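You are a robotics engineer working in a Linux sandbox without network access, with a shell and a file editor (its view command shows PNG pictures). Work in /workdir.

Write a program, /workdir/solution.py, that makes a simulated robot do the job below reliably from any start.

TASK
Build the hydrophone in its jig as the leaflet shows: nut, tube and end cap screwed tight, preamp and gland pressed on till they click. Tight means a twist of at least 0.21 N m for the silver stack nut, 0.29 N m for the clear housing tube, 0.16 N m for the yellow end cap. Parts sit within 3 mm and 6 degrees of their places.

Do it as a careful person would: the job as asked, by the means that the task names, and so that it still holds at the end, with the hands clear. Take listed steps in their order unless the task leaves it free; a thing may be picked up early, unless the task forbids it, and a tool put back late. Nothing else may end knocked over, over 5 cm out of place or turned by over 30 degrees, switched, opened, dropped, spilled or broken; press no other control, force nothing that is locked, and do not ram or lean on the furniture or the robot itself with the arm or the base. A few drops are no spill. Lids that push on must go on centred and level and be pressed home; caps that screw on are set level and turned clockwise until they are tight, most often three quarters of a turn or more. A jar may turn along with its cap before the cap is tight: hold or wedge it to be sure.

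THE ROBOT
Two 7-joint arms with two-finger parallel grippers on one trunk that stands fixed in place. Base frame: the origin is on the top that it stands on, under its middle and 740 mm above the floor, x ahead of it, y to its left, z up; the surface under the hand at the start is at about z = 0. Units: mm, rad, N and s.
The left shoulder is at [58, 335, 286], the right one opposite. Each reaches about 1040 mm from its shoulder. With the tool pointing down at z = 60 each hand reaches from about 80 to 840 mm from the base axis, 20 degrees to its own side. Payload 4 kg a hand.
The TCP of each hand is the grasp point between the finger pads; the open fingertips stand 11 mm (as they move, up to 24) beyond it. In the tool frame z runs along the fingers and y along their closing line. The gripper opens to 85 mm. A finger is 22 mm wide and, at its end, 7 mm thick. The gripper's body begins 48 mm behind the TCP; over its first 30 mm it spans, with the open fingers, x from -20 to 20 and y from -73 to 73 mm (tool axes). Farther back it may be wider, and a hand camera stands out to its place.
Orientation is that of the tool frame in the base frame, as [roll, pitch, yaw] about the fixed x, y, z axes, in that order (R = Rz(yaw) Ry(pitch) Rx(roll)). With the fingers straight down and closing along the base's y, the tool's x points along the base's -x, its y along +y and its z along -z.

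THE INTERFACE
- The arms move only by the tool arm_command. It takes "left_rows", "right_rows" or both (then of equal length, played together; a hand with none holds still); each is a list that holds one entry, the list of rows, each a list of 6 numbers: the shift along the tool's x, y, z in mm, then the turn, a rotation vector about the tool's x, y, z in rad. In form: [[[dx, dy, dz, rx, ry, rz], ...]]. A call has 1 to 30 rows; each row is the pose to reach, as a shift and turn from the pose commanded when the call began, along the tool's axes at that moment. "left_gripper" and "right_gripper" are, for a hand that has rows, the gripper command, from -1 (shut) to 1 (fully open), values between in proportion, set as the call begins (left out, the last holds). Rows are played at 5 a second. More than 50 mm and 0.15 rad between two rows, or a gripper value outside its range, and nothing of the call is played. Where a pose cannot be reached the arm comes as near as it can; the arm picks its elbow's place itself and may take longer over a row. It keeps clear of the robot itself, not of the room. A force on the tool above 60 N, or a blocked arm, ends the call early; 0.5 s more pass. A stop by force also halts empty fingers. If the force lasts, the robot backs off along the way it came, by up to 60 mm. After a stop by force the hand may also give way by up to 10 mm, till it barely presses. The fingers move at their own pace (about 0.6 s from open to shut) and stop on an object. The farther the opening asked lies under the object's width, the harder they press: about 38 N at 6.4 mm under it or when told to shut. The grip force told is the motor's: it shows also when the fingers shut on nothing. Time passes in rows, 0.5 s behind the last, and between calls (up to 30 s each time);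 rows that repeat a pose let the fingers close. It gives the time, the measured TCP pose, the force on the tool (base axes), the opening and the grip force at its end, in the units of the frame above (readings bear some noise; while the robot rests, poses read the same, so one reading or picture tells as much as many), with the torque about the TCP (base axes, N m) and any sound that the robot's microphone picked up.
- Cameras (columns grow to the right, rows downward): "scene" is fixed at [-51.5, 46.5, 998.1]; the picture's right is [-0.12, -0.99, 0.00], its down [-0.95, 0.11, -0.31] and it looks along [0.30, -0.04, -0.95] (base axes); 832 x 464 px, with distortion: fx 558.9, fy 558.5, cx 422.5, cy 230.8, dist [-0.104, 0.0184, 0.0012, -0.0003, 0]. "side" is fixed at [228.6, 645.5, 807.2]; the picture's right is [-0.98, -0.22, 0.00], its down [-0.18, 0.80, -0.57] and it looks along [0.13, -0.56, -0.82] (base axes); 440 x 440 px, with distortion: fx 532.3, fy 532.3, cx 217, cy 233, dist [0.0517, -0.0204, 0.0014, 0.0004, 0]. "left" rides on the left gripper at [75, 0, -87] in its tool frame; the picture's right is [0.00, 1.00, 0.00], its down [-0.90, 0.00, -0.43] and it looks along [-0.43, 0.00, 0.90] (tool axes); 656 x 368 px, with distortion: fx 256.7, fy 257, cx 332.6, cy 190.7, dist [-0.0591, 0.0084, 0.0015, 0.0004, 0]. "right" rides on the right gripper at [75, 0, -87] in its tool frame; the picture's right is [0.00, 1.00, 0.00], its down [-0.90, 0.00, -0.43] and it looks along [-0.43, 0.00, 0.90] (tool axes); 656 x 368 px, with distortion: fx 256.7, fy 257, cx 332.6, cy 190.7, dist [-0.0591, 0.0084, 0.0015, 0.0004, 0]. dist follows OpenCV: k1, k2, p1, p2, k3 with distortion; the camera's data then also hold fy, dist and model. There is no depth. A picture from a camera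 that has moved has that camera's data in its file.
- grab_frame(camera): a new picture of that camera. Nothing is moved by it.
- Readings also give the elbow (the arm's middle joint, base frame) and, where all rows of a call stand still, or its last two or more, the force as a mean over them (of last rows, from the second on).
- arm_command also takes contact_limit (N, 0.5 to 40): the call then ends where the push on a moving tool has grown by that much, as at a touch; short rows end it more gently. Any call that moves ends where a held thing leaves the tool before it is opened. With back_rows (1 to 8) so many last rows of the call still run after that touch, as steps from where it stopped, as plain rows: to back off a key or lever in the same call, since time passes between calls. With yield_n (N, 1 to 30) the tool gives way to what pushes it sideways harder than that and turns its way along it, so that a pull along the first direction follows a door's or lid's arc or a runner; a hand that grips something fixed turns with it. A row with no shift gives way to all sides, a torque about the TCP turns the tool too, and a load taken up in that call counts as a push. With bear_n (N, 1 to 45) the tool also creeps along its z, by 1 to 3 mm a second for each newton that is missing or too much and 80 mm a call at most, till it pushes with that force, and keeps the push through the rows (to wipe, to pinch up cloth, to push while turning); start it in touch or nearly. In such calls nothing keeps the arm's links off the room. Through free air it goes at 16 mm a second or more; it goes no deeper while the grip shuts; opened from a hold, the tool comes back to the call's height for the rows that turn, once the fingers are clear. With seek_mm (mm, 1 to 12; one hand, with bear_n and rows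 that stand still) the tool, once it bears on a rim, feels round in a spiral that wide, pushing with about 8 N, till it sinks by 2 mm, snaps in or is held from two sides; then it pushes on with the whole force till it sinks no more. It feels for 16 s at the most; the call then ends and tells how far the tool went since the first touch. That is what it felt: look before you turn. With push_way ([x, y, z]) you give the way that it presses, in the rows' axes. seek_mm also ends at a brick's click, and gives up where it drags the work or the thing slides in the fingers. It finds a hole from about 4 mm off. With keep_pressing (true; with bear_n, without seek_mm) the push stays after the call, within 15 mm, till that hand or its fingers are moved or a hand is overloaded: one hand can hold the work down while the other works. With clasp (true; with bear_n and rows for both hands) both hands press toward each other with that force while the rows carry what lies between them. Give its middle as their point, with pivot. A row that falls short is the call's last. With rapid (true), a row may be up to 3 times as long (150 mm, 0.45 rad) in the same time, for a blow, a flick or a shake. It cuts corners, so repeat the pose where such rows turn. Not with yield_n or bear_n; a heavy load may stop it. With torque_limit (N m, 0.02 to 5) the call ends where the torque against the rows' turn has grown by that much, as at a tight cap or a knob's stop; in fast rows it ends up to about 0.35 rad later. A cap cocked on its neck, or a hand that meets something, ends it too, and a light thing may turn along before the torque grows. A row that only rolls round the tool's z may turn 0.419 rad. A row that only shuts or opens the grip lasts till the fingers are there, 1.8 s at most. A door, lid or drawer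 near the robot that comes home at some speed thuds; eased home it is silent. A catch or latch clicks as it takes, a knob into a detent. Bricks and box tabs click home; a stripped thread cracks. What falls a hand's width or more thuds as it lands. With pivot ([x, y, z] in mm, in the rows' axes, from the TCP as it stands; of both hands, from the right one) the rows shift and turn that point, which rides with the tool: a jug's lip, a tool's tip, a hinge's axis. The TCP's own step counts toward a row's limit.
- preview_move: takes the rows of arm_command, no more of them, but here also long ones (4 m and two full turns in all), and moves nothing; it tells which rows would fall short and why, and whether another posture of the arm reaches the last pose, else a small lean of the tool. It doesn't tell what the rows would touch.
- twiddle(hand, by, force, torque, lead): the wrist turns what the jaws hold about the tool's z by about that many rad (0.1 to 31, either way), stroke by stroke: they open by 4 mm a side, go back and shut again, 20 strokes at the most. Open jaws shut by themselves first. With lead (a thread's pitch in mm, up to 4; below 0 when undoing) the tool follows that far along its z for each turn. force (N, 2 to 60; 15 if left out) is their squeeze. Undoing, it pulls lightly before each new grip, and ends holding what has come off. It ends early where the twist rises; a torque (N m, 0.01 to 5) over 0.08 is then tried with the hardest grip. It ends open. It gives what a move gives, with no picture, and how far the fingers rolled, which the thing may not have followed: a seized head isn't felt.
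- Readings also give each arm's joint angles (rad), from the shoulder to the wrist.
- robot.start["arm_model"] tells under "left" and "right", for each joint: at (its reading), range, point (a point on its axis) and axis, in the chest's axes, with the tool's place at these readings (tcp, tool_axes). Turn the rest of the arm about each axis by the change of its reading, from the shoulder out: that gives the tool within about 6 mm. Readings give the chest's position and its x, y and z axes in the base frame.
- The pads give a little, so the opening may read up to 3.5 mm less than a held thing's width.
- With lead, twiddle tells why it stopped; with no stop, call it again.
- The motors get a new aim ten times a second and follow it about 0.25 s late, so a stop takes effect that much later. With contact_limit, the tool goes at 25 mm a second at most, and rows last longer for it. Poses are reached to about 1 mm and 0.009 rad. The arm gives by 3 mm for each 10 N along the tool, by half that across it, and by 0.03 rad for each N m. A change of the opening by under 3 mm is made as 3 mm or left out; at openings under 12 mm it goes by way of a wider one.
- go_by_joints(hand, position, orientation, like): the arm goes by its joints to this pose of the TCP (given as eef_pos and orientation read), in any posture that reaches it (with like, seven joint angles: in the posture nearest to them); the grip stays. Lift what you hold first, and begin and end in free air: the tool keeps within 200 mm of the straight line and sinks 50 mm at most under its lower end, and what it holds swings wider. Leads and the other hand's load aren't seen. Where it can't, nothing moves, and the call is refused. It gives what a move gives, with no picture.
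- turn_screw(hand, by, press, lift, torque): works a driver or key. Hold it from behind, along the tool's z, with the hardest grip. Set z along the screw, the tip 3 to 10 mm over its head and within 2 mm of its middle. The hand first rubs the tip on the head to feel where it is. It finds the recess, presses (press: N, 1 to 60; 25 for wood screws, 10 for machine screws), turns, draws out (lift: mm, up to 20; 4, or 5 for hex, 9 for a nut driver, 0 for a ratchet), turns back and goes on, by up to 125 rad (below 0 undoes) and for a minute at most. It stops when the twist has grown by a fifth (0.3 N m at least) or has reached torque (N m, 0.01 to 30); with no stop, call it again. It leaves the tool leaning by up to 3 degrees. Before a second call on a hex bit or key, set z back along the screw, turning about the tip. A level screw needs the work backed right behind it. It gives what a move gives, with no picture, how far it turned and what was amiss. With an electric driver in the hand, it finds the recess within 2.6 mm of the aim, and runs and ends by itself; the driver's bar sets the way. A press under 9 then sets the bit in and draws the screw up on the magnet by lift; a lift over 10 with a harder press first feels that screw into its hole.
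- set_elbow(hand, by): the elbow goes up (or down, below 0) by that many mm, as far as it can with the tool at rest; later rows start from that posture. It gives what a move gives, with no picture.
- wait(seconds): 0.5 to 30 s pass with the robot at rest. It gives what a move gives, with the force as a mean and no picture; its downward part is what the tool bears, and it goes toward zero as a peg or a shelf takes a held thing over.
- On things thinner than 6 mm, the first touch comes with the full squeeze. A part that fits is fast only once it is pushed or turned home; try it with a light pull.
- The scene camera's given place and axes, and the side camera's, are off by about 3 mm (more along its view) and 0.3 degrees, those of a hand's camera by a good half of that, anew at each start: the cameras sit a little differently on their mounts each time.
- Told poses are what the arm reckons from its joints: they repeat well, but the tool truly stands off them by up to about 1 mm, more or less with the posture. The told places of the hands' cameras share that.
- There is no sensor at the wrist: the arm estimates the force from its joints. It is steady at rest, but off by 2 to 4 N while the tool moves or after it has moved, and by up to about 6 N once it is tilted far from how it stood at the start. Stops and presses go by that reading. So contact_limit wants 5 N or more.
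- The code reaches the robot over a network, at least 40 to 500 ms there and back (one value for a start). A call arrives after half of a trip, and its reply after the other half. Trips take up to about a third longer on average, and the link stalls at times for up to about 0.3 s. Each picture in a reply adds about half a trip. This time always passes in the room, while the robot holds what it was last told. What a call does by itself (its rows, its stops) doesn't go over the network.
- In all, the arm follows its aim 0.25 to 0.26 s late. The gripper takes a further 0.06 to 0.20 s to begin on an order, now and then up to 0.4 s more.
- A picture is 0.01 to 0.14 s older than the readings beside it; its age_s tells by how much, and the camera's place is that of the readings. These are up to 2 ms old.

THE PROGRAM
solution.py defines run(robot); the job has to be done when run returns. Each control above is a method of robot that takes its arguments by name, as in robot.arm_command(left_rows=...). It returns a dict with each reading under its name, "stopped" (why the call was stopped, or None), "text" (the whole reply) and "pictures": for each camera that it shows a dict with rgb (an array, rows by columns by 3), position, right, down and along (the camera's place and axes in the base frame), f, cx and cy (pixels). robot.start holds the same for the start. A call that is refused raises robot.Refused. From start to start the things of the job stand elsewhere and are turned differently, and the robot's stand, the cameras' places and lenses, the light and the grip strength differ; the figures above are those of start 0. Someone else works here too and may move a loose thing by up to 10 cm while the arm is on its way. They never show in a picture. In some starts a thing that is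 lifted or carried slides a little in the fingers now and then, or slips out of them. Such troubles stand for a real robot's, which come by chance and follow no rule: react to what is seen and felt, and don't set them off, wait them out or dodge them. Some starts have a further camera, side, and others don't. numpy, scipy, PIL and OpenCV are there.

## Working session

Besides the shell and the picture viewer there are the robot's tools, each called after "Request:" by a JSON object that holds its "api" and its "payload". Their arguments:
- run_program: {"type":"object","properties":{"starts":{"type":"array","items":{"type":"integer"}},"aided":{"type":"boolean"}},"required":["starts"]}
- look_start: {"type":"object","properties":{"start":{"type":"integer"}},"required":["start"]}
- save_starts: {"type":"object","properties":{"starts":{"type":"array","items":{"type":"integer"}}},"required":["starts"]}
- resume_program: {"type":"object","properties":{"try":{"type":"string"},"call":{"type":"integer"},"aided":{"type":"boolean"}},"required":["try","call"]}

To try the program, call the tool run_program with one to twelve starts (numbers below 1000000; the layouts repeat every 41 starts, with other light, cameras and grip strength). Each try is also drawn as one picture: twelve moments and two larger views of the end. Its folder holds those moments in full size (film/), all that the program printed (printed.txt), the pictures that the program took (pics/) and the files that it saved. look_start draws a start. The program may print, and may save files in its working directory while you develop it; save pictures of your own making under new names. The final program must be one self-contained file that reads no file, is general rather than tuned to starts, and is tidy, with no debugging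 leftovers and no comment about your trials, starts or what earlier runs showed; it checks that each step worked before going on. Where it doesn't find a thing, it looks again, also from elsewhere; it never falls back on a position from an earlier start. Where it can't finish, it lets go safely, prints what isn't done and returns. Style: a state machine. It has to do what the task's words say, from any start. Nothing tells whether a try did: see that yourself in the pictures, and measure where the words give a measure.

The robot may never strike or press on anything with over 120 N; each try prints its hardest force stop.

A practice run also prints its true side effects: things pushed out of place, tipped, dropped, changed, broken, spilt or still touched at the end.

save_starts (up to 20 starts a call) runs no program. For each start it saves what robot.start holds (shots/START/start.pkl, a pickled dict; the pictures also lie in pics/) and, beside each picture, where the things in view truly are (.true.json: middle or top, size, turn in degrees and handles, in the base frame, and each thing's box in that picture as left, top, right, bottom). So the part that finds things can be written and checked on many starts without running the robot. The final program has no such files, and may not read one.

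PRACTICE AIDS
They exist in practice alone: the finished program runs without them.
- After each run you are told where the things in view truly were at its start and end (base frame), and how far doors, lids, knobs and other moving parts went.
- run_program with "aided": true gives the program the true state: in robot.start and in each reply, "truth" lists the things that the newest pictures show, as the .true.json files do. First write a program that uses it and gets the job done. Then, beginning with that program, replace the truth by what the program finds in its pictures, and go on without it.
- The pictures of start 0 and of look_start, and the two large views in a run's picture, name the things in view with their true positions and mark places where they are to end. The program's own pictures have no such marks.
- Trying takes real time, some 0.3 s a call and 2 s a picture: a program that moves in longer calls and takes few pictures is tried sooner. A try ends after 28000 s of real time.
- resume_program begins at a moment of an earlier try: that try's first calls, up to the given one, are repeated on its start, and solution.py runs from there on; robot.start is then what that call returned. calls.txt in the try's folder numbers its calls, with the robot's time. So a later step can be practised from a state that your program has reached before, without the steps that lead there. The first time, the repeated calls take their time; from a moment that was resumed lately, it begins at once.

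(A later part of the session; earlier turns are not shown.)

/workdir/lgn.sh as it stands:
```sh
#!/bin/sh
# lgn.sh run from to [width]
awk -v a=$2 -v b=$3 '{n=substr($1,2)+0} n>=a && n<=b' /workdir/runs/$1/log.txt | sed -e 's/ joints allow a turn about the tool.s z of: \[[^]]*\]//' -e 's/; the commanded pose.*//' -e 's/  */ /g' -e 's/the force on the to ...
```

Request:
{"api": "run_program", "payload": {"starts": [82,83,84,85,86,87,88,89,90,91,92,95], "aided": true}}

```text
start 82: the program ran to its end; ended at 541 s after 330 calls; force stops 0; side effects: hy mass was dropped, not set down; picture: runs/033_start82/film.png
truly, at the start (base frame, mm): red seal ring middle [395.0, 180.0, 20.0], turned -88.0 degrees; blue insulating sleeve middle [230.0, 405.0, 23.0], turned -38.0 degrees; cream piezo ring middle [310.0, 230.0, 21.0], turned -94.0 degrees; copper contact ring middle [235.0, -45.0, 20.0], turned -85.0 degrees; cream piezo ring middle [310.0, 300.0, 21.0], turned -89.0 degrees; copper contact ring middle [235.0, -115.0, 20.0], turned -89.0 degrees; cream piezo ring middle [235.0, 230.0, 21.0], turned -89.0 degrees; copper contact ring middle [310.0, -45.0, 20.0], turned -90.0 degrees; cream piezo ring middle [235.0, 300.0, 21.0], turned -94.0 degrees; brass tail weight middle [290.0, -311.0, 7.0], turned 78.0 degrees; silver stack nut middle [175.0, -140.0, 16.0], turned 60.0 degrees; green preamp can middle [170.0, -245.0, 16.0], turned -24.0 degrees; clear housing tube middle [470.0, 244.0, 35.0], turned -25.0 degrees; yellow end cap middle [401.0, -152.0, 20.0], turned -137.0 degrees; black cable gland middle [363.0, 105.0, 18.0], turned -179.0 degrees; hydrophone leaflet middle [589.0, 47.0, 133.0], turned -90.0 degrees
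truly, at the end (base frame, mm): red seal ring middle [395.0, 180.0, 20.0], turned -88.0 degrees; blue insulating sleeve middle [230.0, 405.0, 23.0], turned -38.0 degrees; cream piezo ring middle [310.0, 230.0, 21.0], turned -94.0 degrees; copper contact ring middle [235.0, -45.0, 20.0], turned -85.0 degrees; cream piezo ring middle [310.0, 300.0, 21.0], turned -89.0 degrees; copper contact ring middle [235.0, -115.0, 20.0], turned -89.0 degrees; cream piezo ring middle [235.0, 230.0, 21.0], turned -89.0 degrees; copper contact ring middle [306.0, -42.0, 19.0], turned -77.0 degrees; cream piezo ring middle [235.0, 300.0, 21.0], turned -94.0 degrees; brass tail weight middle [310.0, -2.0, 21.0], turned 110.0 degrees; silver stack nut middle [175.0, -140.0, 16.0], turned 60.0 degrees; green preamp can middle [170.0, -245.0, 16.0], turned -24.0 degrees; clear housing tube middle [470.0, 244.0, 35.0], turned -24.0 degrees; yellow end cap middle [401.0, -152.0, 20.0], turned -137.0 degrees; black cable gland middle [363.0, 105.0, 18.0], turned -179.0 degrees; hydrophone foot middle [305.0, 60.0, 66.0], turned -90.0 degrees
stress tail weight
FIT: injected drop
FIT: injected drop
FIT: injected drop
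CHECK: the tail weight is not on the work
FIT: injected drop
CHECK: the tail weight is not on the work
FIT: injected drop
CHECK: the tail weight is not on the work
FIT: injected drop
CHECK: the tail weight is not on the work
FIT: injected drop
FIT: injected drop
CHECK: the tail weight is not on the work
FIT: injected drop
FIT: injected drop
Not done: tail weight, seal ring, sleeve, piezo ring, contact ring, piezo ring, contact ring, piezo ring, contact ring, piezo ring, stack nut, preamp, housing tube, end cap, cable gland.
sim 541 real 584 cpu 71 MB 314

start 83: the program ran to its end; ended at 575 s after 300 calls; force stops 0; side effects: none; picture: runs/033_start83/film.png
truly, at the start (base frame, mm): red seal ring middle [395.0, 80.0, 20.0], turned -88.0 degrees; blue insulating sleeve middle [255.0, 82.0, 32.0], turned -92.0 degrees; cream piezo ring middle [310.0, 130.0, 21.0], turned -94.0 degrees; copper contact ring middle [235.0, -145.0, 20.0], turned -85.0 degrees; cream piezo ring middle [310.0, 200.0, 21.0], turned -89.0 degrees; copper contact ring middle [235.0, -215.0, 20.0], turned -89.0 degrees; cream piezo ring middle [235.0, 130.0, 21.0], turned -89.0 degrees; copper contact ring middle [310.0, -145.0, 20.0], turned -90.0 degrees; cream piezo ring middle [235.0, 200.0, 21.0], turned -94.0 degrees; brass tail weight middle [310.0, -215.0, 16.0], turned -92.0 degrees; silver stack nut middle [166.0, -241.0, 16.0], turned -60.0 degrees; green preamp can middle [200.0, -293.0, 18.0], turned 91.0 degrees; clear housing tube middle [484.0, 192.0, 33.0], turned -76.0 degrees; yellow end cap middle [370.0, -317.0, 19.0], turned 98.0 degrees; black cable gland middle [427.0, -187.0, 18.0], turned -138.0 degrees; hydrophone leaflet middle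 [593.0, -60.0, 133.0], turned -92.0 degrees
truly, at the end (base frame, mm): red seal ring middle [395.0, 80.0, 20.0], turned -88.0 degrees; blue insulating sleeve middle [255.0, 82.0, 32.0], turned -92.0 degrees; cream piezo ring middle [310.0, 130.0, 21.0], turned -94.0 degrees; copper contact ring middle [235.0, -145.0, 20.0], turned -85.0 degrees; cream piezo ring middle [310.0, 200.0, 21.0], turned -89.0 degrees; copper contact ring middle [235.0, -215.0, 20.0], turned -89.0 degrees; cream piezo ring middle [235.0, 130.0, 21.0], turned -89.0 degrees; copper contact ring middle [310.0, -145.0, 20.0], turned -90.0 degrees; cream piezo ring middle [235.0, 200.0, 21.0], turned -94.0 degrees; brass tail weight middle [310.0, -215.0, 16.0], turned -92.0 degrees; silver stack nut middle [331.0, -60.0, 33.0], turned -131.0 degrees; green preamp can middle [200.0, -293.0, 18.0], turned 91.0 degrees; clear housing tube middle [485.0, 192.0, 33.0], turned -76.0 degrees; yellow end cap middle [370.0, -317.0, 19.0], turned 98.0 degrees; black cable gland middle [427.0, -187.0, 18.0], turned -138.0 degrees; hydrophone foot middle [305.0, -40.0, 66.0], turned -90.0 degrees
stress stack nut
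PICK: the fingers did not get the stack nut
LOOK: the stack nut is not where it was seen
FIT: injected drop
CHECK: the stack nut is not on the work
PICK: the stack nut has moved
LOOK: the stack nut is not where it was seen
LOOK: the stack nut is not where it was seen
LOOK: the stack nut is not where it was seen
LOOK: the stack nut is not where it was seen
PICK: the stack nut has moved
LOOK: the stack nut is not where it was seen
Not done: stack nut, seal ring, sleeve, piezo ring, contact ring, piezo ring, contact ring, piezo ring, contact ring, piezo ring, tail weight, preamp, housing tube, end cap, cable gland.
sim 575 real 654 cpu 111 MB 312

start 84: the program ran to its end; ended at 1071 s after 681 calls; force stops 0; side effects: none; picture: runs/033_start84/film.png
truly, at the start (base frame, mm): red seal ring middle [445.0, 130.0, 20.0], turned -88.0 degrees; blue insulating sleeve middle [319.0, 339.0, 23.0], turned -160.0 degrees; cream piezo ring middle [360.0, 180.0, 21.0], turned -94.0 degrees; copper contact ring middle [285.0, -95.0, 20.0], turned -85.0 degrees; cream piezo ring middle [360.0, 250.0, 21.0], turned -89.0 degrees; copper contact ring middle [285.0, -165.0, 20.0], turned -89.0 degrees; cream piezo ring middle [285.0, 180.0, 21.0], turned -89.0 degrees; copper contact ring middle [360.0, -95.0, 20.0], turned -90.0 degrees; cream piezo ring middle [285.0, 250.0, 21.0], turned -94.0 degrees; brass tail weight middle [360.0, -225.0, 16.0], turned 31.0 degrees; silver stack nut middle [147.0, -221.0, 7.0], turned -43.0 degrees; green preamp can middle [293.0, -287.0, 18.0], turned -76.0 degrees; clear housing tube middle [456.0, 318.0, 35.0], turned 57.0 degrees; yellow end cap middle [450.0, -110.0, 19.0], turned -85.0 degrees; black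 cable gland middle [431.0, -266.0, 19.0], turned 137.0 degrees; hydrophone leaflet middle [646.0, -14.0, 133.0], turned -90.0 degrees
truly, at the end (base frame, mm): red seal ring middle [445.0, 130.0, 20.0], turned -88.0 degrees; blue insulating sleeve middle [208.0, 390.0, 6.0], turned -179.0 degrees; cream piezo ring middle [360.0, 180.0, 21.0], turned -94.0 degrees; copper contact ring middle [285.0, -95.0, 20.0], turned -85.0 degrees; cream piezo ring middle [360.0, 250.0, 21.0], turned -89.0 degrees; copper contact ring middle [285.0, -165.0, 20.0], turned -89.0 degrees; cream piezo ring middle [285.0, 180.0, 21.0], turned -89.0 degrees; copper contact ring middle [354.0, -94.0, 19.0], turned -90.0 degrees; cream piezo ring middle [285.0, 250.0, 21.0], turned -94.0 degrees; brass tail weight middle [360.0, -225.0, 16.0], turned 31.0 degrees; silver stack nut middle [147.0, -221.0, 7.0], turned -43.0 degrees; green preamp can middle [468.0, 51.0, 18.0], turned -84.0 degrees; clear housing tube middle [275.0, 417.0, 27.0], turned 155.0 degrees; yellow end cap middle [450.0, -110.0, 19.0], turned -85.0 degrees; black cable gland middle [425.0, -271.0, 19.0], turned -136.0 degrees; hydrophone foot middle [355.0, 10.0, 66.0], turned -90.0 degrees
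stress preamp
FIT: injected drop
FIT: injected drop
FIT: injected drop
PICK: the preamp has moved
FIT: injected drop
PICK: the hand met something on its way to the preamp
FIT: injected drop
PICK: the preamp has moved
LOOK: the preamp is not where it was seen
FIT: injected drop
CHECK: the preamp is not on the work
PICK: the preamp has moved
LOOK: the preamp is not where it was seen
SEARCH: the preamp is nowhere to be seen
FIT: injected drop
FIT: injected drop
FIT: injected drop
FIT: injected drop
Not done: preamp, seal ring, sleeve, piezo ring, contact ring, piezo ring, contact ring, piezo ring, contact ring, piezo ring, tail weight, stack nut, housing tube, end cap, cable gland.
sim 1070 real 962 cpu 158 MB 316

start 85: the program ran to its end; ended at 251 s after 123 calls; force stops 0; side effects: none; picture: runs/033_start85/film.png
truly, at the start (base frame, mm): red seal ring middle [395.0, 80.0, 20.0], turned -88.0 degrees; blue insulating sleeve middle [168.0, 185.0, 32.0], turned 143.0 degrees; cream piezo ring middle [310.0, 130.0, 21.0], turned -94.0 degrees; copper contact ring middle [235.0, -145.0, 20.0], turned -85.0 degrees; cream piezo ring middle [310.0, 200.0, 21.0], turned -89.0 degrees; copper contact ring middle [235.0, -215.0, 20.0], turned -89.0 degrees; cream piezo ring middle [235.0, 130.0, 21.0], turned -89.0 degrees; copper contact ring middle [310.0, -145.0, 20.0], turned -90.0 degrees; cream piezo ring middle [235.0, 200.0, 21.0], turned -94.0 degrees; brass tail weight middle [272.0, -302.0, 16.0], turned -117.0 degrees; silver stack nut middle [184.0, -254.0, 16.0], turned 86.0 degrees; green preamp can middle [323.0, -402.0, 9.0], turned 94.0 degrees; clear housing tube middle [373.0, 290.0, 32.0], turned 62.0 degrees;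 yellow end cap middle [425.0, -82.0, 19.0], turned 16.0 degrees; black cable gland middle [424.0, -185.0, 19.0], turned 56.0 degrees; hydrophone leaflet middle [588.0, -12.0, 133.0], turned -89.0 degrees
truly, at the end (base frame, mm): red seal ring middle [312.0, -37.0, 32.0], turned -82.0 degrees; blue insulating sleeve middle [168.0, 185.0, 32.0], turned 143.0 degrees; cream piezo ring middle [310.0, 130.0, 21.0], turned -94.0 degrees; copper contact ring middle [235.0, -145.0, 20.0], turned -85.0 degrees; cream piezo ring middle [310.0, 200.0, 21.0], turned -89.0 degrees; copper contact ring middle [235.0, -215.0, 20.0], turned -89.0 degrees; cream piezo ring middle [235.0, 130.0, 21.0], turned -89.0 degrees; copper contact ring middle [310.0, -145.0, 20.0], turned -90.0 degrees; cream piezo ring middle [235.0, 200.0, 21.0], turned -94.0 degrees; brass tail weight middle [272.0, -302.0, 16.0], turned -117.0 degrees; silver stack nut middle [184.0, -254.0, 16.0], turned 86.0 degrees; green preamp can middle [323.0, -402.0, 9.0], turned 94.0 degrees; clear housing tube middle [372.0, 290.0, 32.0], turned 64.0 degrees; yellow end cap middle [425.0, -82.0, 19.0], turned 16.0 degrees; black cable gland middle [417.0, -179.0, 19.0], turned 141.0 degrees; hydrophone foot middle [305.0, -40.0, 66.0], turned -90.0 degrees
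stress seal ring
FIT: injected drop
CHECK: the seal ring is not on the work
PICK: no hand gets at the seal ring
PICK: no hand gets at the seal ring
PICK: no hand gets at the seal ring
PICK: no hand gets at the seal ring
PICK: no hand gets at the seal ring
PICK: no hand gets at the seal ring
PICK: no hand gets at the seal ring
Not done: seal ring, sleeve, piezo ring, contact ring, piezo ring, contact ring, piezo ring, contact ring, piezo ring, tail weight, stack nut, preamp, housing tube, end cap, cable gland.
sim 251 real 441 cpu 85 MB 313

start 86: the program ran to its end; ended at 462 s after 210 calls; force stops 0; side effects: none; picture: runs/033_start86/film.png
truly, at the start (base frame, mm): red seal ring middle [445.0, 130.0, 20.0], turned -88.0 degrees; blue insulating sleeve middle [268.0, 296.0, 32.0], turned -56.0 degrees; cream piezo ring middle [360.0, 180.0, 21.0], turned -94.0 degrees; copper contact ring middle [285.0, -95.0, 20.0], turned -85.0 degrees; cream piezo ring middle [360.0, 250.0, 21.0], turned -89.0 degrees; copper contact ring middle [285.0, -165.0, 20.0], turned -89.0 degrees; cream piezo ring middle [285.0, 180.0, 21.0], turned -89.0 degrees; copper contact ring middle [360.0, -95.0, 20.0], turned -90.0 degrees; cream piezo ring middle [285.0, 250.0, 21.0], turned -94.0 degrees; brass tail weight middle [323.0, -344.0, 7.0], turned 13.0 degrees; silver stack nut middle [89.0, -179.0, 7.0], turned -103.0 degrees; green preamp can middle [202.0, -311.0, 9.0], turned -18.0 degrees; clear housing tube middle [413.0, 338.0, 27.0], turned -176.0 degrees; yellow end cap middle [450.0, -110.0, 19.0], turned -86.0 degrees; black cable gland middle [409.0, -51.0, 19.0], turned -16.0 degrees; hydrophone leaflet middle [630.0, 23.0,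 133.0], turned -89.0 degrees
truly, at the end (base frame, mm): red seal ring middle [445.0, 130.0, 20.0], turned -88.0 degrees; blue insulating sleeve middle [268.0, 296.0, 32.0], turned -56.0 degrees; cream piezo ring middle [360.0, 180.0, 21.0], turned -94.0 degrees; copper contact ring middle [285.0, -95.0, 20.0], turned -85.0 degrees; cream piezo ring middle [360.0, 250.0, 21.0], turned -89.0 degrees; copper contact ring middle [285.0, -165.0, 20.0], turned -89.0 degrees; cream piezo ring middle [285.0, 180.0, 21.0], turned -89.0 degrees; copper contact ring middle [360.0, -95.0, 20.0], turned -90.0 degrees; cream piezo ring middle [285.0, 250.0, 21.0], turned -94.0 degrees; brass tail weight middle [323.0, -344.0, 7.0], turned 13.0 degrees; silver stack nut middle [88.0, -179.0, 14.0], turned 176.0 degrees; green preamp can middle [202.0, -311.0, 9.0], turned -18.0 degrees; clear housing tube middle [413.0, 338.0, 27.0], turned -176.0 degrees; yellow end cap middle [450.0, -110.0, 19.0], turned -86.0 degrees; black cable gland middle [409.0, -51.0, 19.0], turned -16.0 degrees
stress stack nut
FIT: injected drop
LOOK: the stack nut is not where it was seen
LOOK: the stack nut is not where it was seen
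LOOK: the stack nut is not where it was seen
LOOK: the stack nut is not where it was seen
LOOK: the stack nut is not where it was seen
LOOK: the stack nut is not where it was seen
LOOK: the stack nut is not where it was seen
LOOK: the stack nut is not where it was seen
Not done: stack nut, seal ring, sleeve, piezo ring, contact ring, piezo ring, contact ring, piezo ring, contact ring, piezo ring, tail weight, preamp, housing tube, end cap, cable gland.
sim 461 real 562 cpu 89 MB 315

start 87: the program ran to its end; ended at 808 s after 435 calls; force stops 0; side effects: none; picture: runs/033_start87/film.png
truly, at the start (base frame, mm): red seal ring middle [445.0, 80.0, 20.0], turned -88.0 degrees; blue insulating sleeve middle [397.0, 312.0, 23.0], turned -127.0 degrees; cream piezo ring middle [360.0, 130.0, 21.0], turned -94.0 degrees; copper contact ring middle [285.0, -145.0, 20.0], turned -85.0 degrees; cream piezo ring middle [360.0, 200.0, 21.0], turned -89.0 degrees; copper contact ring middle [285.0, -215.0, 20.0], turned -89.0 degrees; cream piezo ring middle [285.0, 130.0, 21.0], turned -89.0 degrees; copper contact ring middle [360.0, -145.0, 20.0], turned -90.0 degrees; cream piezo ring middle [285.0, 200.0, 21.0], turned -94.0 degrees; brass tail weight middle [373.0, -229.0, 16.0], turned 142.0 degrees; silver stack nut middle [226.0, -237.0, 16.0], turned 4.0 degrees; green preamp can middle [362.0, -337.0, 18.0], turned 120.0 degrees; clear housing tube middle [484.0, 176.0, 35.0], turned -113.0 degrees; yellow end cap middle [478.0, -328.0, 19.0], turned -104.0 degrees; black cable gland middle [419.0, -147.0, 18.0], turned -140.0 degrees; hydrophone leaflet middle [635.0, -40.0, 133.0], turned -90.0 degrees
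truly, at the end (base frame, mm): red seal ring middle [445.0, 80.0, 20.0], turned -88.0 degrees; blue insulating sleeve middle [448.0, -83.0, 32.0], turned -159.0 degrees; cream piezo ring middle [360.0, 130.0, 21.0], turned -94.0 degrees; copper contact ring middle [285.0, -145.0, 20.0], turned -85.0 degrees; cream piezo ring middle [360.0, 200.0, 21.0], turned -89.0 degrees; copper contact ring middle [285.0, -215.0, 20.0], turned -89.0 degrees; cream piezo ring middle [285.0, 130.0, 21.0], turned -89.0 degrees; copper contact ring middle [360.0, -145.0, 20.0], turned -90.0 degrees; cream piezo ring middle [285.0, 200.0, 21.0], turned -94.0 degrees; brass tail weight middle [373.0, -229.0, 16.0], turned 142.0 degrees; silver stack nut middle [226.0, -237.0, 16.0], turned 4.0 degrees; green preamp can middle [362.0, -337.0, 18.0], turned 120.0 degrees; clear housing tube middle [484.0, 176.0, 35.0], turned -113.0 degrees; yellow end cap middle [478.0, -328.0, 19.0], turned -104.0 degrees; black cable gland middle [419.0, -147.0, 18.0], turned -140.0 degrees; hydrophone foot middle [355.0, -40.0, 66.0], turned -90.0 degrees
stress sleeve
FIT: injected drop
FIT: injected drop
FIT: injected drop
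FIT: injected drop
FIT: injected drop
FIT: injected drop
CHECK: the sleeve is not on the work
FIT: injected drop
CHECK: the sleeve is not on the work
FIT: injected drop
FIT: injected drop
CHECK: the sleeve is not on the work
FIT: injected drop
Not done: sleeve, seal ring, piezo ring, contact ring, piezo ring, contact ring, piezo ring, contact ring, piezo ring, tail weight, stack nut, preamp, housing tube, end cap, cable gland.
sim 808 real 741 cpu 91 MB 307

start 88: the program ran to its end; ended at 766 s after 445 calls; force stops 0; side effects: hy tube was dropped, not set down; picture: runs/033_start88/film.png
truly, at the start (base frame, mm): red seal ring middle [445.0, 130.0, 20.0], turned -88.0 degrees; blue insulating sleeve middle [391.0, 340.0, 23.0], turned -60.0 degrees; cream piezo ring middle [360.0, 180.0, 21.0], turned -94.0 degrees; copper contact ring middle [285.0, -95.0, 20.0], turned -85.0 degrees; cream piezo ring middle [360.0, 250.0, 21.0], turned -89.0 degrees; copper contact ring middle [285.0, -165.0, 20.0], turned -89.0 degrees; cream piezo ring middle [285.0, 180.0, 21.0], turned -89.0 degrees; copper contact ring middle [360.0, -95.0, 20.0], turned -90.0 degrees; cream piezo ring middle [285.0, 250.0, 21.0], turned -94.0 degrees; brass tail weight middle [219.0, -202.0, 16.0], turned 130.0 degrees; silver stack nut middle [361.0, -201.0, 16.0], turned 115.0 degrees; green preamp can middle [216.0, -324.0, 9.0], turned 115.0 degrees; clear housing tube middle [445.0, -6.0, 36.0], turned 77.0 degrees; yellow end cap middle [468.0, -339.0, 10.0], turned -96.0 degrees; black cable gland middle [421.0, 68.0, 19.0], turned -144.0 degrees; hydrophone foot middle [355.0, 10.0, 66.0], turned -90.0 degrees
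truly, at the end (base frame, mm): red seal ring middle [445.0, 130.0, 20.0], turned -88.0 degrees; blue insulating sleeve middle [391.0, 340.0, 23.0], turned -60.0 degrees; cream piezo ring middle [360.0, 180.0, 21.0], turned -95.0 degrees; copper contact ring middle [285.0, -95.0, 20.0], turned -85.0 degrees; cream piezo ring middle [360.0, 250.0, 21.0], turned -89.0 degrees; copper contact ring middle [285.0, -165.0, 20.0], turned -89.0 degrees; cream piezo ring middle [283.0, 175.0, 20.0], turned -90.0 degrees; copper contact ring middle [360.0, -95.0, 20.0], turned -90.0 degrees; cream piezo ring middle [285.0, 250.0, 21.0], turned -94.0 degrees; brass tail weight middle [219.0, -202.0, 16.0], turned 130.0 degrees; silver stack nut middle [361.0, -201.0, 16.0], turned 115.0 degrees; green preamp can middle [216.0, -324.0, 9.0], turned 115.0 degrees; clear housing tube middle [401.0, -251.0, 65.0], turned 21.0 degrees; yellow end cap middle [468.0, -339.0, 10.0], turned -96.0 degrees; black cable gland middle [422.0, 74.0, 19.0], turned 128.0 degrees; hydrophone foot middle [355.0, 10.0, 66.0], turned -90.0 degrees
stress housing tube
FIT: injected drop
CHECK: the housing tube is not on the work
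FIT: injected drop
CHECK: the housing tube is not on the work
FIT: injected drop
PICK: the housing tube has moved
FIT: injected drop
FIT: injected drop
FIT: injected drop
FIT: injected drop
FIT: injected drop
FIT: injected drop
FIT: injected drop
Not done: housing tube, seal ring, sleeve, piezo ring, contact ring, piezo ring, contact ring, piezo ring, contact ring, piezo ring, tail weight, stack nut, preamp, end cap, cable gland.
sim 766 real 763 cpu 131 MB 312

start 89: the program ran to its end; ended at 558 s after 350 calls; force stops 0; side effects: none; picture: runs/033_start89/film.png
truly, at the start (base frame, mm): red seal ring middle [395.0, 180.0, 20.0], turned -88.0 degrees; blue insulating sleeve middle [277.0, 184.0, 32.0], turned 87.0 degrees; cream piezo ring middle [310.0, 230.0, 21.0], turned -94.0 degrees; copper contact ring middle [235.0, -45.0, 20.0], turned -85.0 degrees; cream piezo ring middle [310.0, 300.0, 21.0], turned -89.0 degrees; copper contact ring middle [235.0, -115.0, 20.0], turned -89.0 degrees; cream piezo ring middle [235.0, 230.0, 21.0], turned -89.0 degrees; copper contact ring middle [310.0, -45.0, 20.0], turned -90.0 degrees; cream piezo ring middle [235.0, 300.0, 21.0], turned -94.0 degrees; brass tail weight middle [338.0, -308.0, 7.0], turned 127.0 degrees; silver stack nut middle [195.0, -213.0, 16.0], turned -50.0 degrees; green preamp can middle [92.0, -171.0, 9.0], turned 161.0 degrees; clear housing tube middle [439.0, 336.0, 36.0], turned 32.0 degrees; yellow end cap middle [402.0, 99.0, 19.0], turned 80.0 degrees; black cable gland middle [427.0, -203.0, 19.0], turned 139.0 degrees; hydrophone leaflet middle [585.0, 60.0, 133.0], turned -90.0 degrees
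truly, at the end (base frame, mm): red seal ring middle [396.0, 185.0, 20.0], turned -88.0 degrees; blue insulating sleeve middle [277.0, 184.0, 32.0], turned 87.0 degrees; cream piezo ring middle [310.0, 230.0, 21.0], turned -94.0 degrees; copper contact ring middle [235.0, -45.0, 20.0], turned -85.0 degrees; cream piezo ring middle [310.0, 300.0, 21.0], turned -89.0 degrees; copper contact ring middle [235.0, -115.0, 20.0], turned -89.0 degrees; cream piezo ring middle [235.0, 230.0, 21.0], turned -89.0 degrees; copper contact ring middle [310.0, -45.0, 20.0], turned -90.0 degrees; cream piezo ring middle [235.0, 300.0, 21.0], turned -94.0 degrees; brass tail weight middle [338.0, -308.0, 7.0], turned 127.0 degrees; silver stack nut middle [195.0, -213.0, 16.0], turned -50.0 degrees; green preamp can middle [92.0, -171.0, 9.0], turned 161.0 degrees; clear housing tube middle [437.0, 340.0, 36.0], turned 111.0 degrees; yellow end cap middle [377.0, 145.0, 27.0], turned 149.0 degrees; black cable gland middle [418.0, -201.0, 19.0], turned 169.0 degrees; hydrophone foot middle [305.0, 60.0, 66.0], turned -90.0 degrees
stress end cap
FIT: injected drop
FIT: injected drop
CHECK: the end cap is not on the work
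PICK: the end cap has moved
FIT: injected drop
CHECK: the end cap is not on the work
FIT: injected drop
CHECK: the end cap is not on the work
FIT: injected drop
CHECK: the end cap is not on the work
FIT: injected drop
CHECK: the end cap is not on the work
FIT: injected drop
CHECK: the end cap is not on the work
FIT: injected drop
FIT: injected drop
FIT: injected drop
Not done: end cap, seal ring, sleeve, piezo ring, contact ring, piezo ring, contact ring, piezo ring, contact ring, piezo ring, tail weight, stack nut, preamp, housing tube, cable gland.
sim 558 real 606 cpu 67 MB 308

start 90: the program ran to its end; ended at 880 s after 465 calls; force stops 0; side effects: none; picture: runs/033_start90/film.png
truly, at the start (base frame, mm): red seal ring middle [395.0, 30.0, 20.0], turned -88.0 degrees; blue insulating sleeve middle [348.0, -23.0, 32.0], turned 173.0 degrees; cream piezo ring middle [310.0, 80.0, 21.0], turned -94.0 degrees; copper contact ring middle [235.0, -195.0, 20.0], turned -85.0 degrees; cream piezo ring middle [310.0, 150.0, 21.0], turned -89.0 degrees; copper contact ring middle [235.0, -265.0, 20.0], turned -89.0 degrees; cream piezo ring middle [235.0, 80.0, 21.0], turned -89.0 degrees; copper contact ring middle [310.0, -195.0, 20.0], turned -90.0 degrees; cream piezo ring middle [235.0, 150.0, 21.0], turned -94.0 degrees; brass tail weight middle [252.0, -347.0, 16.0], turned 168.0 degrees; silver stack nut middle [288.0, -452.0, 7.0], turned -173.0 degrees; green preamp can middle [195.0, -319.0, 18.0], turned 14.0 degrees; clear housing tube middle [367.0, 240.0, 32.0], turned 91.0 degrees; yellow end cap middle [400.0, -132.0, 19.0], turned -114.0 degrees; black cable gland middle [397.0, -406.0, 9.0], turned -92.0 degrees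; hydrophone leaflet middle [592.0, -87.0, 133.0], turned -92.0 degrees
truly, at the end (base frame, mm): red seal ring middle [398.0, 36.0, 20.0], turned -86.0 degrees; blue insulating sleeve middle [336.0, 15.0, 15.0], turned -17.0 degrees; cream piezo ring middle [310.0, 80.0, 21.0], turned -94.0 degrees; copper contact ring middle [234.0, -196.0, 20.0], turned -87.0 degrees; cream piezo ring middle [310.0, 150.0, 21.0], turned -89.0 degrees; copper contact ring middle [235.0, -265.0, 20.0], turned -89.0 degrees; cream piezo ring middle [235.0, 80.0, 21.0], turned -89.0 degrees; copper contact ring middle [310.0, -195.0, 20.0], turned -90.0 degrees; cream piezo ring middle [235.0, 150.0, 21.0], turned -94.0 degrees; brass tail weight middle [252.0, -347.0, 16.0], turned 168.0 degrees; silver stack nut middle [288.0, -452.0, 7.0], turned -173.0 degrees; green preamp can middle [406.0, -412.0, 9.0], turned -11.0 degrees; clear housing tube middle [372.0, 240.0, 32.0], turned 33.0 degrees; yellow end cap middle [400.0, -132.0, 19.0], turned -114.0 degrees; black cable gland middle [348.0, -543.0, 10.0], turned 68.0 degrees; hydrophone foot middle [305.0, -90.0, 66.0], turned -90.0 degrees
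stress preamp
FIT: injected drop
FIT: injected drop
PICK: the fingers did not get the preamp
LOOK: the preamp is not where it was seen
FIT: injected drop
CHECK: the preamp is not on the work
FIT: injected drop
FIT: injected drop
FIT: injected drop
CHECK: the preamp is not on the work
PICK: the preamp has moved
FIT: injected drop
FIT: injected drop
CHECK: the preamp is not on the work
FIT: injected drop
FIT: injected drop
Not done: preamp, seal ring, sleeve, piezo ring, contact ring, piezo ring, contact ring, piezo ring, contact ring, piezo ring, tail weight, stack nut, housing tube, end cap, cable gland.
sim 880 real 820 cpu 133 MB 311

start 91: the program ran to its end; ended at 1058 s after 557 calls; force stops 0; side effects: none; picture: runs/033_start91/film.png
truly, at the start (base frame, mm): red seal ring middle [395.0, 130.0, 20.0], turned -88.0 degrees; blue insulating sleeve middle [297.0, 77.0, 32.0], turned 17.0 degrees; cream piezo ring middle [310.0, 180.0, 21.0], turned -94.0 degrees; copper contact ring middle [235.0, -95.0, 20.0], turned -85.0 degrees; cream piezo ring middle [310.0, 250.0, 21.0], turned -89.0 degrees; copper contact ring middle [235.0, -165.0, 20.0], turned -89.0 degrees; cream piezo ring middle [235.0, 180.0, 21.0], turned -89.0 degrees; copper contact ring middle [310.0, -95.0, 20.0], turned -90.0 degrees; cream piezo ring middle [235.0, 250.0, 21.0], turned -94.0 degrees; brass tail weight middle [336.0, -202.0, 16.0], turned -55.0 degrees; silver stack nut middle [168.0, -266.0, 16.0], turned 139.0 degrees; green preamp can middle [254.0, -361.0, 9.0], turned 47.0 degrees; clear housing tube middle [389.0, 314.0, 35.0], turned 130.0 degrees; yellow end cap middle [407.0, -23.0, 19.0], turned 119.0 degrees; black cable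 gland middle [434.0, -233.0, 18.0], turned -89.0 degrees; hydrophone foot middle [305.0, 10.0, 66.0], turned -90.0 degrees
truly, at the end (base frame, mm): red seal ring middle [395.0, 130.0, 20.0], turned -88.0 degrees; blue insulating sleeve middle [297.0, 77.0, 32.0], turned 17.0 degrees; cream piezo ring middle [310.0, 180.0, 21.0], turned -94.0 degrees; copper contact ring middle [269.0, 66.0, 28.0], turned -14.0 degrees; cream piezo ring middle [310.0, 250.0, 21.0], turned -89.0 degrees; copper contact ring middle [249.0, -127.0, 12.0], turned -96.0 degrees; cream piezo ring middle [235.0, 180.0, 21.0], turned -89.0 degrees; copper contact ring middle [115.0, 106.0, 3.0], turned -172.0 degrees; cream piezo ring middle [235.0, 250.0, 21.0], turned -94.0 degrees; brass tail weight middle [336.0, -202.0, 16.0], turned -55.0 degrees; silver stack nut middle [168.0, -266.0, 16.0], turned 139.0 degrees; green preamp can middle [254.0, -361.0, 9.0], turned 47.0 degrees; clear housing tube middle [389.0, 314.0, 35.0], turned 130.0 degrees; yellow end cap middle [407.0, -23.0, 19.0], turned 119.0 degrees; black cable gland middle [434.0, -233.0, 19.0], turned -89.0 degrees; hydrophone foot middle [305.0, 10.0, 66.0], turned -90.0 degrees
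stress contact ring
FIT: injected drop
PICK: stopped in row 6 (left hand): the held thing left the tool; the commanded pose is now the measured one
PICK: the fingers did not get the contact ring
FIT: injected drop
PICK: the fingers did not get the contact ring
PICK: the contact ring has moved
PICK: the fingers did not get the contact ring
FIT: injected drop
FIT: injected drop
CHECK: the contact ring is not on the work
PICK: the contact ring has moved
FIT: injected drop
FIT: injected drop
PICK: stopped in row 5 (left hand): the held thing left the tool; the commanded pose is now the measured one
FIT: injected drop
FIT: injected drop
PICK: the fingers did not get the contact ring
PICK: the fingers did not get the contact ring
PICK: the contact ring has moved
PICK: the contact ring has moved
FIT: injected drop
FIT: injected drop
Not done: contact ring, seal ring, sleeve, piezo ring, piezo ring, contact ring, piezo ring, contact ring, piezo ring, tail weight, stack nut, preamp, housing tube, end cap, cable gland.
sim 1058 real 899 cpu 144 MB 315

start 92: the program ran to its end; ended at 916 s after 520 calls; force stops 0; side effects: none; picture: runs/033_start92/film.png
truly, at the start (base frame, mm): red seal ring middle [445.0, 80.0, 20.0], turned -88.0 degrees; blue insulating sleeve middle [242.0, 167.0, 32.0], turned -29.0 degrees; cream piezo ring middle [360.0, 130.0, 21.0], turned -94.0 degrees; copper contact ring middle [285.0, -145.0, 20.0], turned -85.0 degrees; cream piezo ring middle [360.0, 200.0, 21.0], turned -89.0 degrees; copper contact ring middle [285.0, -215.0, 20.0], turned -89.0 degrees; cream piezo ring middle [285.0, 130.0, 21.0], turned -89.0 degrees; copper contact ring middle [360.0, -145.0, 20.0], turned -90.0 degrees; cream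 piezo ring middle [285.0, 200.0, 21.0], turned -94.0 degrees; brass tail weight middle [401.0, -246.0, 16.0], turned -176.0 degrees; silver stack nut middle [193.0, -198.0, 7.0], turned -96.0 degrees; green preamp can middle [203.0, -390.0, 9.0], turned 107.0 degrees; clear housing tube middle [506.0, 256.0, 36.0], turned 65.0 degrees; yellow end cap middle [421.0, -361.0, 15.0], turned -133.0 degrees; black cable gland middle [429.0, -70.0, 19.0], turned -107.0 degrees; hydrophone foot middle [355.0, -40.0, 66.0], turned -90.0 degrees
truly, at the end (base frame, mm): red seal ring middle [445.0, 80.0, 20.0], turned -88.0 degrees; blue insulating sleeve middle [242.0, 167.0, 32.0], turned -29.0 degrees; cream piezo ring middle [360.0, 130.0, 21.0], turned -94.0 degrees; copper contact ring middle [285.0, -145.0, 20.0], turned -85.0 degrees; cream piezo ring middle [360.0, 200.0, 21.0], turned -89.0 degrees; copper contact ring middle [285.0, -215.0, 20.0], turned -89.0 degrees; cream piezo ring middle [285.0, 130.0, 21.0], turned -89.0 degrees; copper contact ring middle [360.0, -145.0, 20.0], turned -90.0 degrees; cream piezo ring middle [285.0, 200.0, 21.0], turned -94.0 degrees; brass tail weight middle [401.0, -246.0, 16.0], turned -176.0 degrees; silver stack nut middle [193.0, -198.0, 7.0], turned -96.0 degrees; green preamp can middle [465.0, -90.0, 18.0], turned 10.0 degrees; clear housing tube middle [501.0, 263.0, 35.0], turned 127.0 degrees; yellow end cap middle [421.0, -361.0, 15.0], turned -133.0 degrees; black cable gland middle [525.0, -103.0, 10.0], turned 180.0 degrees; hydrophone leaflet middle [636.0, -35.0, 133.0], turned -88.0 degrees
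stress preamp
FIT: injected drop
CHECK: the preamp is not on the work
PICK: the preamp has moved
FIT: injected drop
FIT: injected drop
FIT: injected drop
CHECK: the preamp is not on the work
FIT: injected drop
FIT: injected drop
PICK: the preamp has moved
FIT: injected drop
FIT: injected drop
FIT: injected drop
CHECK: the preamp is not on the work
FIT: injected drop
Not done: preamp, seal ring, sleeve, piezo ring, contact ring, piezo ring, contact ring, piezo ring, contact ring, piezo ring, tail weight, stack nut, housing tube, end cap, cable gland.
sim 916 real 840 cpu 134 MB 311

start 95: the program ran to its end; ended at 531 s after 302 calls; force stops 0; side effects: none; picture: runs/033_start95/film.png
truly, at the start (base frame, mm): red seal ring middle [445.0, -20.0, 20.0], turned -88.0 degrees; blue insulating sleeve middle [356.0, -317.0, 32.0], turned 0.0 degrees; cream piezo ring middle [360.0, 30.0, 21.0], turned -94.0 degrees; copper contact ring middle [285.0, -245.0, 20.0], turned -85.0 degrees; cream piezo ring middle [360.0, 100.0, 21.0], turned -89.0 degrees; copper contact ring middle [285.0, -315.0, 20.0], turned -89.0 degrees; cream piezo ring middle [285.0, 30.0, 21.0], turned -89.0 degrees; copper contact ring middle [360.0, -245.0, 20.0], turned -90.0 degrees; cream piezo ring middle [285.0, 100.0, 21.0], turned -94.0 degrees; brass tail weight middle [364.0, -436.0, 16.0], turned -105.0 degrees; silver stack nut middle [255.0, -495.0, 7.0], turned -55.0 degrees; green preamp can middle [253.0, -374.0, 18.0], turned 51.0 degrees; clear housing tube middle [433.0, 93.0, 36.0], turned -115.0 degrees; yellow end cap middle [484.0, -198.0, 19.0], turned -10.0 degrees; black cable gland middle [433.0, -404.0, 19.0], turned 106.0 degrees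; hydrophone leaflet middle [642.0, -160.0, 133.0], turned -92.0 degrees
truly, at the end (base frame, mm): red seal ring middle [445.0, -20.0, 20.0], turned -88.0 degrees; blue insulating sleeve middle [356.0, -317.0, 32.0], turned 0.0 degrees; cream piezo ring middle [360.0, 30.0, 21.0], turned -94.0 degrees; copper contact ring middle [285.0, -245.0, 20.0], turned -85.0 degrees; cream piezo ring middle [360.0, 100.0, 21.0], turned -89.0 degrees; copper contact ring middle [285.0, -315.0, 20.0], turned -89.0 degrees; cream piezo ring middle [285.0, 30.0, 21.0], turned -89.0 degrees; copper contact ring middle [360.0, -245.0, 20.0], turned -90.0 degrees; cream piezo ring middle [285.0, 100.0, 21.0], turned -94.0 degrees; brass tail weight middle [364.0, -436.0, 16.0], turned -105.0 degrees; silver stack nut middle [255.0, -495.0, 7.0], turned -55.0 degrees; green preamp can middle [253.0, -374.0, 18.0], turned 51.0 degrees; clear housing tube middle [446.0, 87.0, 36.0], turned -28.0 degrees; yellow end cap middle [484.0, -198.0, 19.0], turned -10.0 degrees; black cable gland middle [435.0, -279.0, 19.0], turned 41.0 degrees; hydrophone foot middle [355.0, -140.0, 66.0], turned -90.0 degrees
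stress cable gland
FIT: injected drop
FIT: there is no way to the work with the cable gland
STAGE: injected drop
FIT: there is no way to the work with the cable gland
STAGE: injected drop
FIT: there is no way to the work with the cable gland
STAGE: injected drop
FIT: there is no way to the work with the cable gland
STAGE: injected drop
FIT: there is no way to the work with the cable gland
STAGE: injected drop
FIT: there is no way to the work with the cable gland
STAGE: injected drop
FIT: there is no way to the work with the cable gland
STAGE: injected drop
FIT: there is no way to the work with the cable gland
STAGE: injected drop
FIT: there is no way to the work with the cable gland
STAGE: injected drop
Not done: cable gland, seal ring, sleeve, piezo ring, contact ring, piezo ring, contact ring, piezo ring, contact ring, piezo ring, tail weight, stack nut, preamp, housing tube, end cap.
sim 531 real 581 cpu 83 MB 306
```

```bash
cd /workdir; for r in runs/033_*; do echo -n "$r $(head -1 $r/printed.txt | cut -c8-): "; grep ARRIVE $r/log.txt | sed 's/^\[\([0-9]*\) .*, \([0-9]*\))\]/\1:\2/' | tr '\n' ' '; echo; done; grep -c "ELBOW arm" runs/033_*/log.txt | tr '\n' ' '; grep -h "ELBOW" runs/033_*/log.txt | grep -v "^\[[12] " | head -20 | cut -c1-150; grep -h "leant\|blocked\|REFUSED" runs/033_*/log.txt | cut -c1-200 | head
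```

```text
runs/033_start82 tail weight: 64:0 88:0 112:0 146:180 178:180 210:180 243:171 267:25 303:16 326:16 
runs/033_start83 stack nut: 111:2 
runs/033_start84 preamp: 62:1 87:0 115:24 258:0 357:0 405:0 587:1 614:0 641:0 677:0 
runs/033_start85 seal ring: 60:4 
runs/033_start86 stack nut: 67:1 
runs/033_start87 sleeve: 62:0 87:0 111:1 137:1 211:1 234:1 292:0 327:1 352:1 431:179 
runs/033_start88 housing tube: 84:0 141:0 202:0 271:0 324:0 348:0 371:0 395:0 418:0 441:0 
runs/033_start89 end cap: 61:0 85:0 129:10 164:10 197:27 232:13 267:13 300:171 323:166 346:166 
runs/033_start90 preamp: 82:0 105:0 150:0 227:0 250:0 273:1 325:21 351:25 438:0 461:0 
runs/033_start91 contact ring: 60:0 120:1 212:180 246:179 291:5 321:5 376:5 405:5 519:90 553:90 
runs/033_start92 preamp: 83:0 195:0 218:0 242:0 276:0 300:0 335:14 408:0 433:0 516:0 
runs/033_start95 cable gland: 60:90 84:90 112:90 136:90 164:90 192:90 221:90 245:90 269:91 297:90 
runs/033_start82/log.txt:2 runs/033_start83/log.txt:4 runs/033_start84/log.txt:4 runs/033_start85/log.txt:2 runs/033_start86/log.txt:2 runs/033_start87/log.txt:0 runs/033_start88/log.txt:3 runs/033_start89/log.txt:2 runs/033_start90/log.txt:4 runs/033_start91/log.txt:7 runs/033_start92/log.txt:5 runs/033_start95/log.txt:1 [19 37]       ELBOW arm_command left [375. 349. 565.] off [ 237.  110. -123.] q [-0.   0.9 -1.5  2.   0.9  1.3  1.4]
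[37 79]       ELBOW arm_command right [ 339. -236.  587.] off [174. -72. -69.] q [ 0.4  0.8 -1.1  1.6  0.8  1.2  0.1]
[71 147]       ELBOW go_by_joints left [139. 351. 699.] off [ 0. -2.  0.] q [-0.2  0.2  0.1  1.7 -0.   1.3 -1.3]
[16 39]       ELBOW arm_command left [337. 250. 593.] off [175.  75. -68.] q [ 0.3  0.8 -1.2  1.7  0.8  1.2  0.1]
[195 370]       ELBOW arm_command left [-121.  681.  431.] off [-163.  382. -274.] q [-2.   1.2 -2.3  2.3  0.6  1.5  0.7]
[198 377]       ELBOW arm_command left [-85. 342. 681.] off [-112.   76.  -19.] q [-3.   0.4 -2.1  2.2  0.   1.3  2.1]
[199 387]       ELBOW go_by_joints left [139. 358. 698.] off [-1.  5. -0.] q [-0.3  0.2 -0.   1.7  0.   1.3 -1.3]
[285 555]       ELBOW arm_command right [ 389. -142.  469.] off [ 179.  -76. -103.] q [ 0.5  1.1 -1.2  1.3  0.7  1.2  1.3]
[273 444]       ELBOW arm_command left [304. 223. 612.] off [211.  20. -72.] q [ 0.4  0.7 -1.3  2.2  1.3  1.1  0.9]
[523 830]       ELBOW arm_command left [  7.   0. 541.] off [-162.  -81.  -62.] q [ 1.8  0.9  0.9  2.   0.2  0.2 -1.3]
[572 923]       ELBOW arm_command left [340. 376. 597.] off [135. 146. -69.] q [-0.1  0.8 -1.1  2.   1.3  1.   1.4]
[573 924]       ELBOW arm_command left [339. 378. 597.] off [136. 146. -70.] q [-0.1  0.8 -1.1  2.   1.3  1.   1.4]
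[16 39]       ELBOW arm_command left [332. 254. 598.] off [172.  75. -66.] q [ 0.3  0.8 -1.2  1.7  0.7  1.2  0.1]
[106 217]       ELBOW arm_command right [ 303. -438.  612.] off [  84. -164.  -59.] q [-0.4  0.7 -1.1  2.1  0.6  0.5  0.5]
[142 339]       ELBOW arm_command right [ -13. -437.  687.] off [-82. -91. -20.] q [-2.1  0.3 -1.4  2.4  0.5  0.7  1.6]
[195 434]       ELBOW arm_command right [ -35. -266.  691.] off [-87.  -0. -10.] q [-0.7 -0.3 -2.1  2.5 -0.4  0.6  2.6]
[108 207]       ELBOW arm_command left [318. 431. 603.] off [157. 163. -86.] q [-0.3  0.7 -1.4  2.1  0.9  1.   1.4]
[176 326]       ELBOW arm_command right [ 432. -202.  436.] off [ 128. -115.  -85.] q [ 0.4  1.2 -1.   1.2 -0.1  1.5  1.5]
[177 328]       ELBOW arm_command right [ 450. -187.  355.] off [ 136. -131. -115.] q [ 0.4  1.4 -1.1  1.2  0.   1.5  1.9]
[19 44]       ELBOW arm_command left [373. 357. 566.] off [ 230.  117. -121.] q [-0.   0.9 -1.5  2.   0.9  1.3  1.4]
```

```bash
cd /workdir && ./lgn.sh 033_start83 55 175 170 | grep -v "cpu\|touch" | head -50; echo; ./lgn.sh 033_start86 55 130 200 | grep -v "cpu\|touch" | head -24
```

```text
[55 113] find_again shift [-0.1 -0.2 -0. ] true [166.0, -241.0, 16.0] tilt 0 err [ 0.2 0.2 -0.4] sc 0.50
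[62 128] find_held change [ 0.2 -0.1 0.4] 0.7deg true [415.0, -31.0, 89.0] tilt 0 err [ 0.8 0.2 -0.2] sc 0.46
[76 149] take_stock stack nut [414.8 -30.2 16. ] ax [0. 0. 1.] true [415.0, -30.0, 16.0] tilt 0 err [-0.2 -0.2 0. ] 0.61
[80 151] find_again shift [ 0.1 -0.1 -0. ] true [415.0, -30.0, 16.0] tilt 0 err [-0.1 -0.3 0. ] sc 0.64
[84 160] TROUBLE the fingers did not get the stack nut
[94 179] take_stock stack 0.73; seal 0.64
[94 179] TROUBLE the stack nut is not where it was seen
[102 200] take_stock conta 0.60; cable 0.59; stack nut [ 413.3 -112.9 15.6] ax [0. 0. 1.] true [412.0, -113.0, 16.0] tilt 0 err [ 1.3 0.1 -0.4] 0.59
[106 204] find_again shift [-0.1 0.4 -0. ] true [412.0, -113.0, 16.0] tilt 0 err [ 1.2 0.5 -0.4] sc 0.66
[111 212] find_held change [-0.2 -0. 0.3] 1.1deg true [413.0, -113.0, 90.0] tilt 2 err [ 0.3 0.1 -0.7] sc 0.12
[111 212] ARRIVE 0 [([413.0, -113.0, 90.0], 2)]
[114 217] arm_command {} p [304.9, -39.0, 161.1] F [1.1, 0.6, -0.3] Mz 0.25 w 41.4 q7 0.878 | right heard: thud
[115 218] INJECT stack nut carry [305. -39. 161.] after troubles 3
[115 218] TROUBLE injected drop
[119 221] find_on_work None
[122 223] find_on_work None
[126 233] find_on_work None
[126 233] TROUBLE the stack nut is not on the work
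[166 298] take_stock piezo 0.63; piezo 0.62; piezo 0.62; sleev 0.53; stack nut [158.4 186.4 13.8] ax [ 0.99 -0. 0.12] true [331.0, -60.0, 33.0] tilt 90 err [-172.6 246.4 
[173 320] find_again None
[173 320] TROUBLE the stack nut has moved

[56 142] take_stock stack nut [ 88.5 -178.2 7.3] ax [0. 0. 1.] true [89.0, -179.0, 7.0] tilt 0 err [-0.5 0.8 0.3] 0.61; pream 0.61
[62 153] find_again shift [-0.2 0. -0. ] true [89.0, -179.0, 7.0] tilt 0 err [-0.7 0.8 0.3] sc 0.61
[67 164] find_held change [-0.4 0. -0.4] 0.7deg true [89.0, -178.0, 89.0] tilt 1 err [-0.7 -0.3 0.7] sc 0.50
[67 164] ARRIVE 0 [([89.0, -178.0, 89.0], 1)]
[70 167] arm_command {} p [96.1, -173.2, 210.5] F [0.2, -1.3, -0.7] Mz -0.19 w 41.1 q7 1.215 | left heard: thud
[71 169] INJECT stack nut lift [ 96. -172. 210.] after troubles 0
[71 169] TROUBLE injected drop
[83 196] take_stock stack 0.32
[83 196] TROUBLE the stack nut is not where it was seen
[96 230] take_stock stack 0.25
[96 230] TROUBLE the stack nut is not where it was seen
[105 253] take_stock stack 0.35
[105 253] TROUBLE the stack nut is not where it was seen
[113 271] take_stock conta 0.55; pream 0.49; stack 0.47
[113 271] TROUBLE the stack nut is not where it was seen
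[119 283] take_stock pream 0.52; tail 0.52; stack 0.24
[119 283] TROUBLE the stack nut is not where it was seen
[128 306] take_stock 
[128 306] TROUBLE the stack nut is not where it was seen
```

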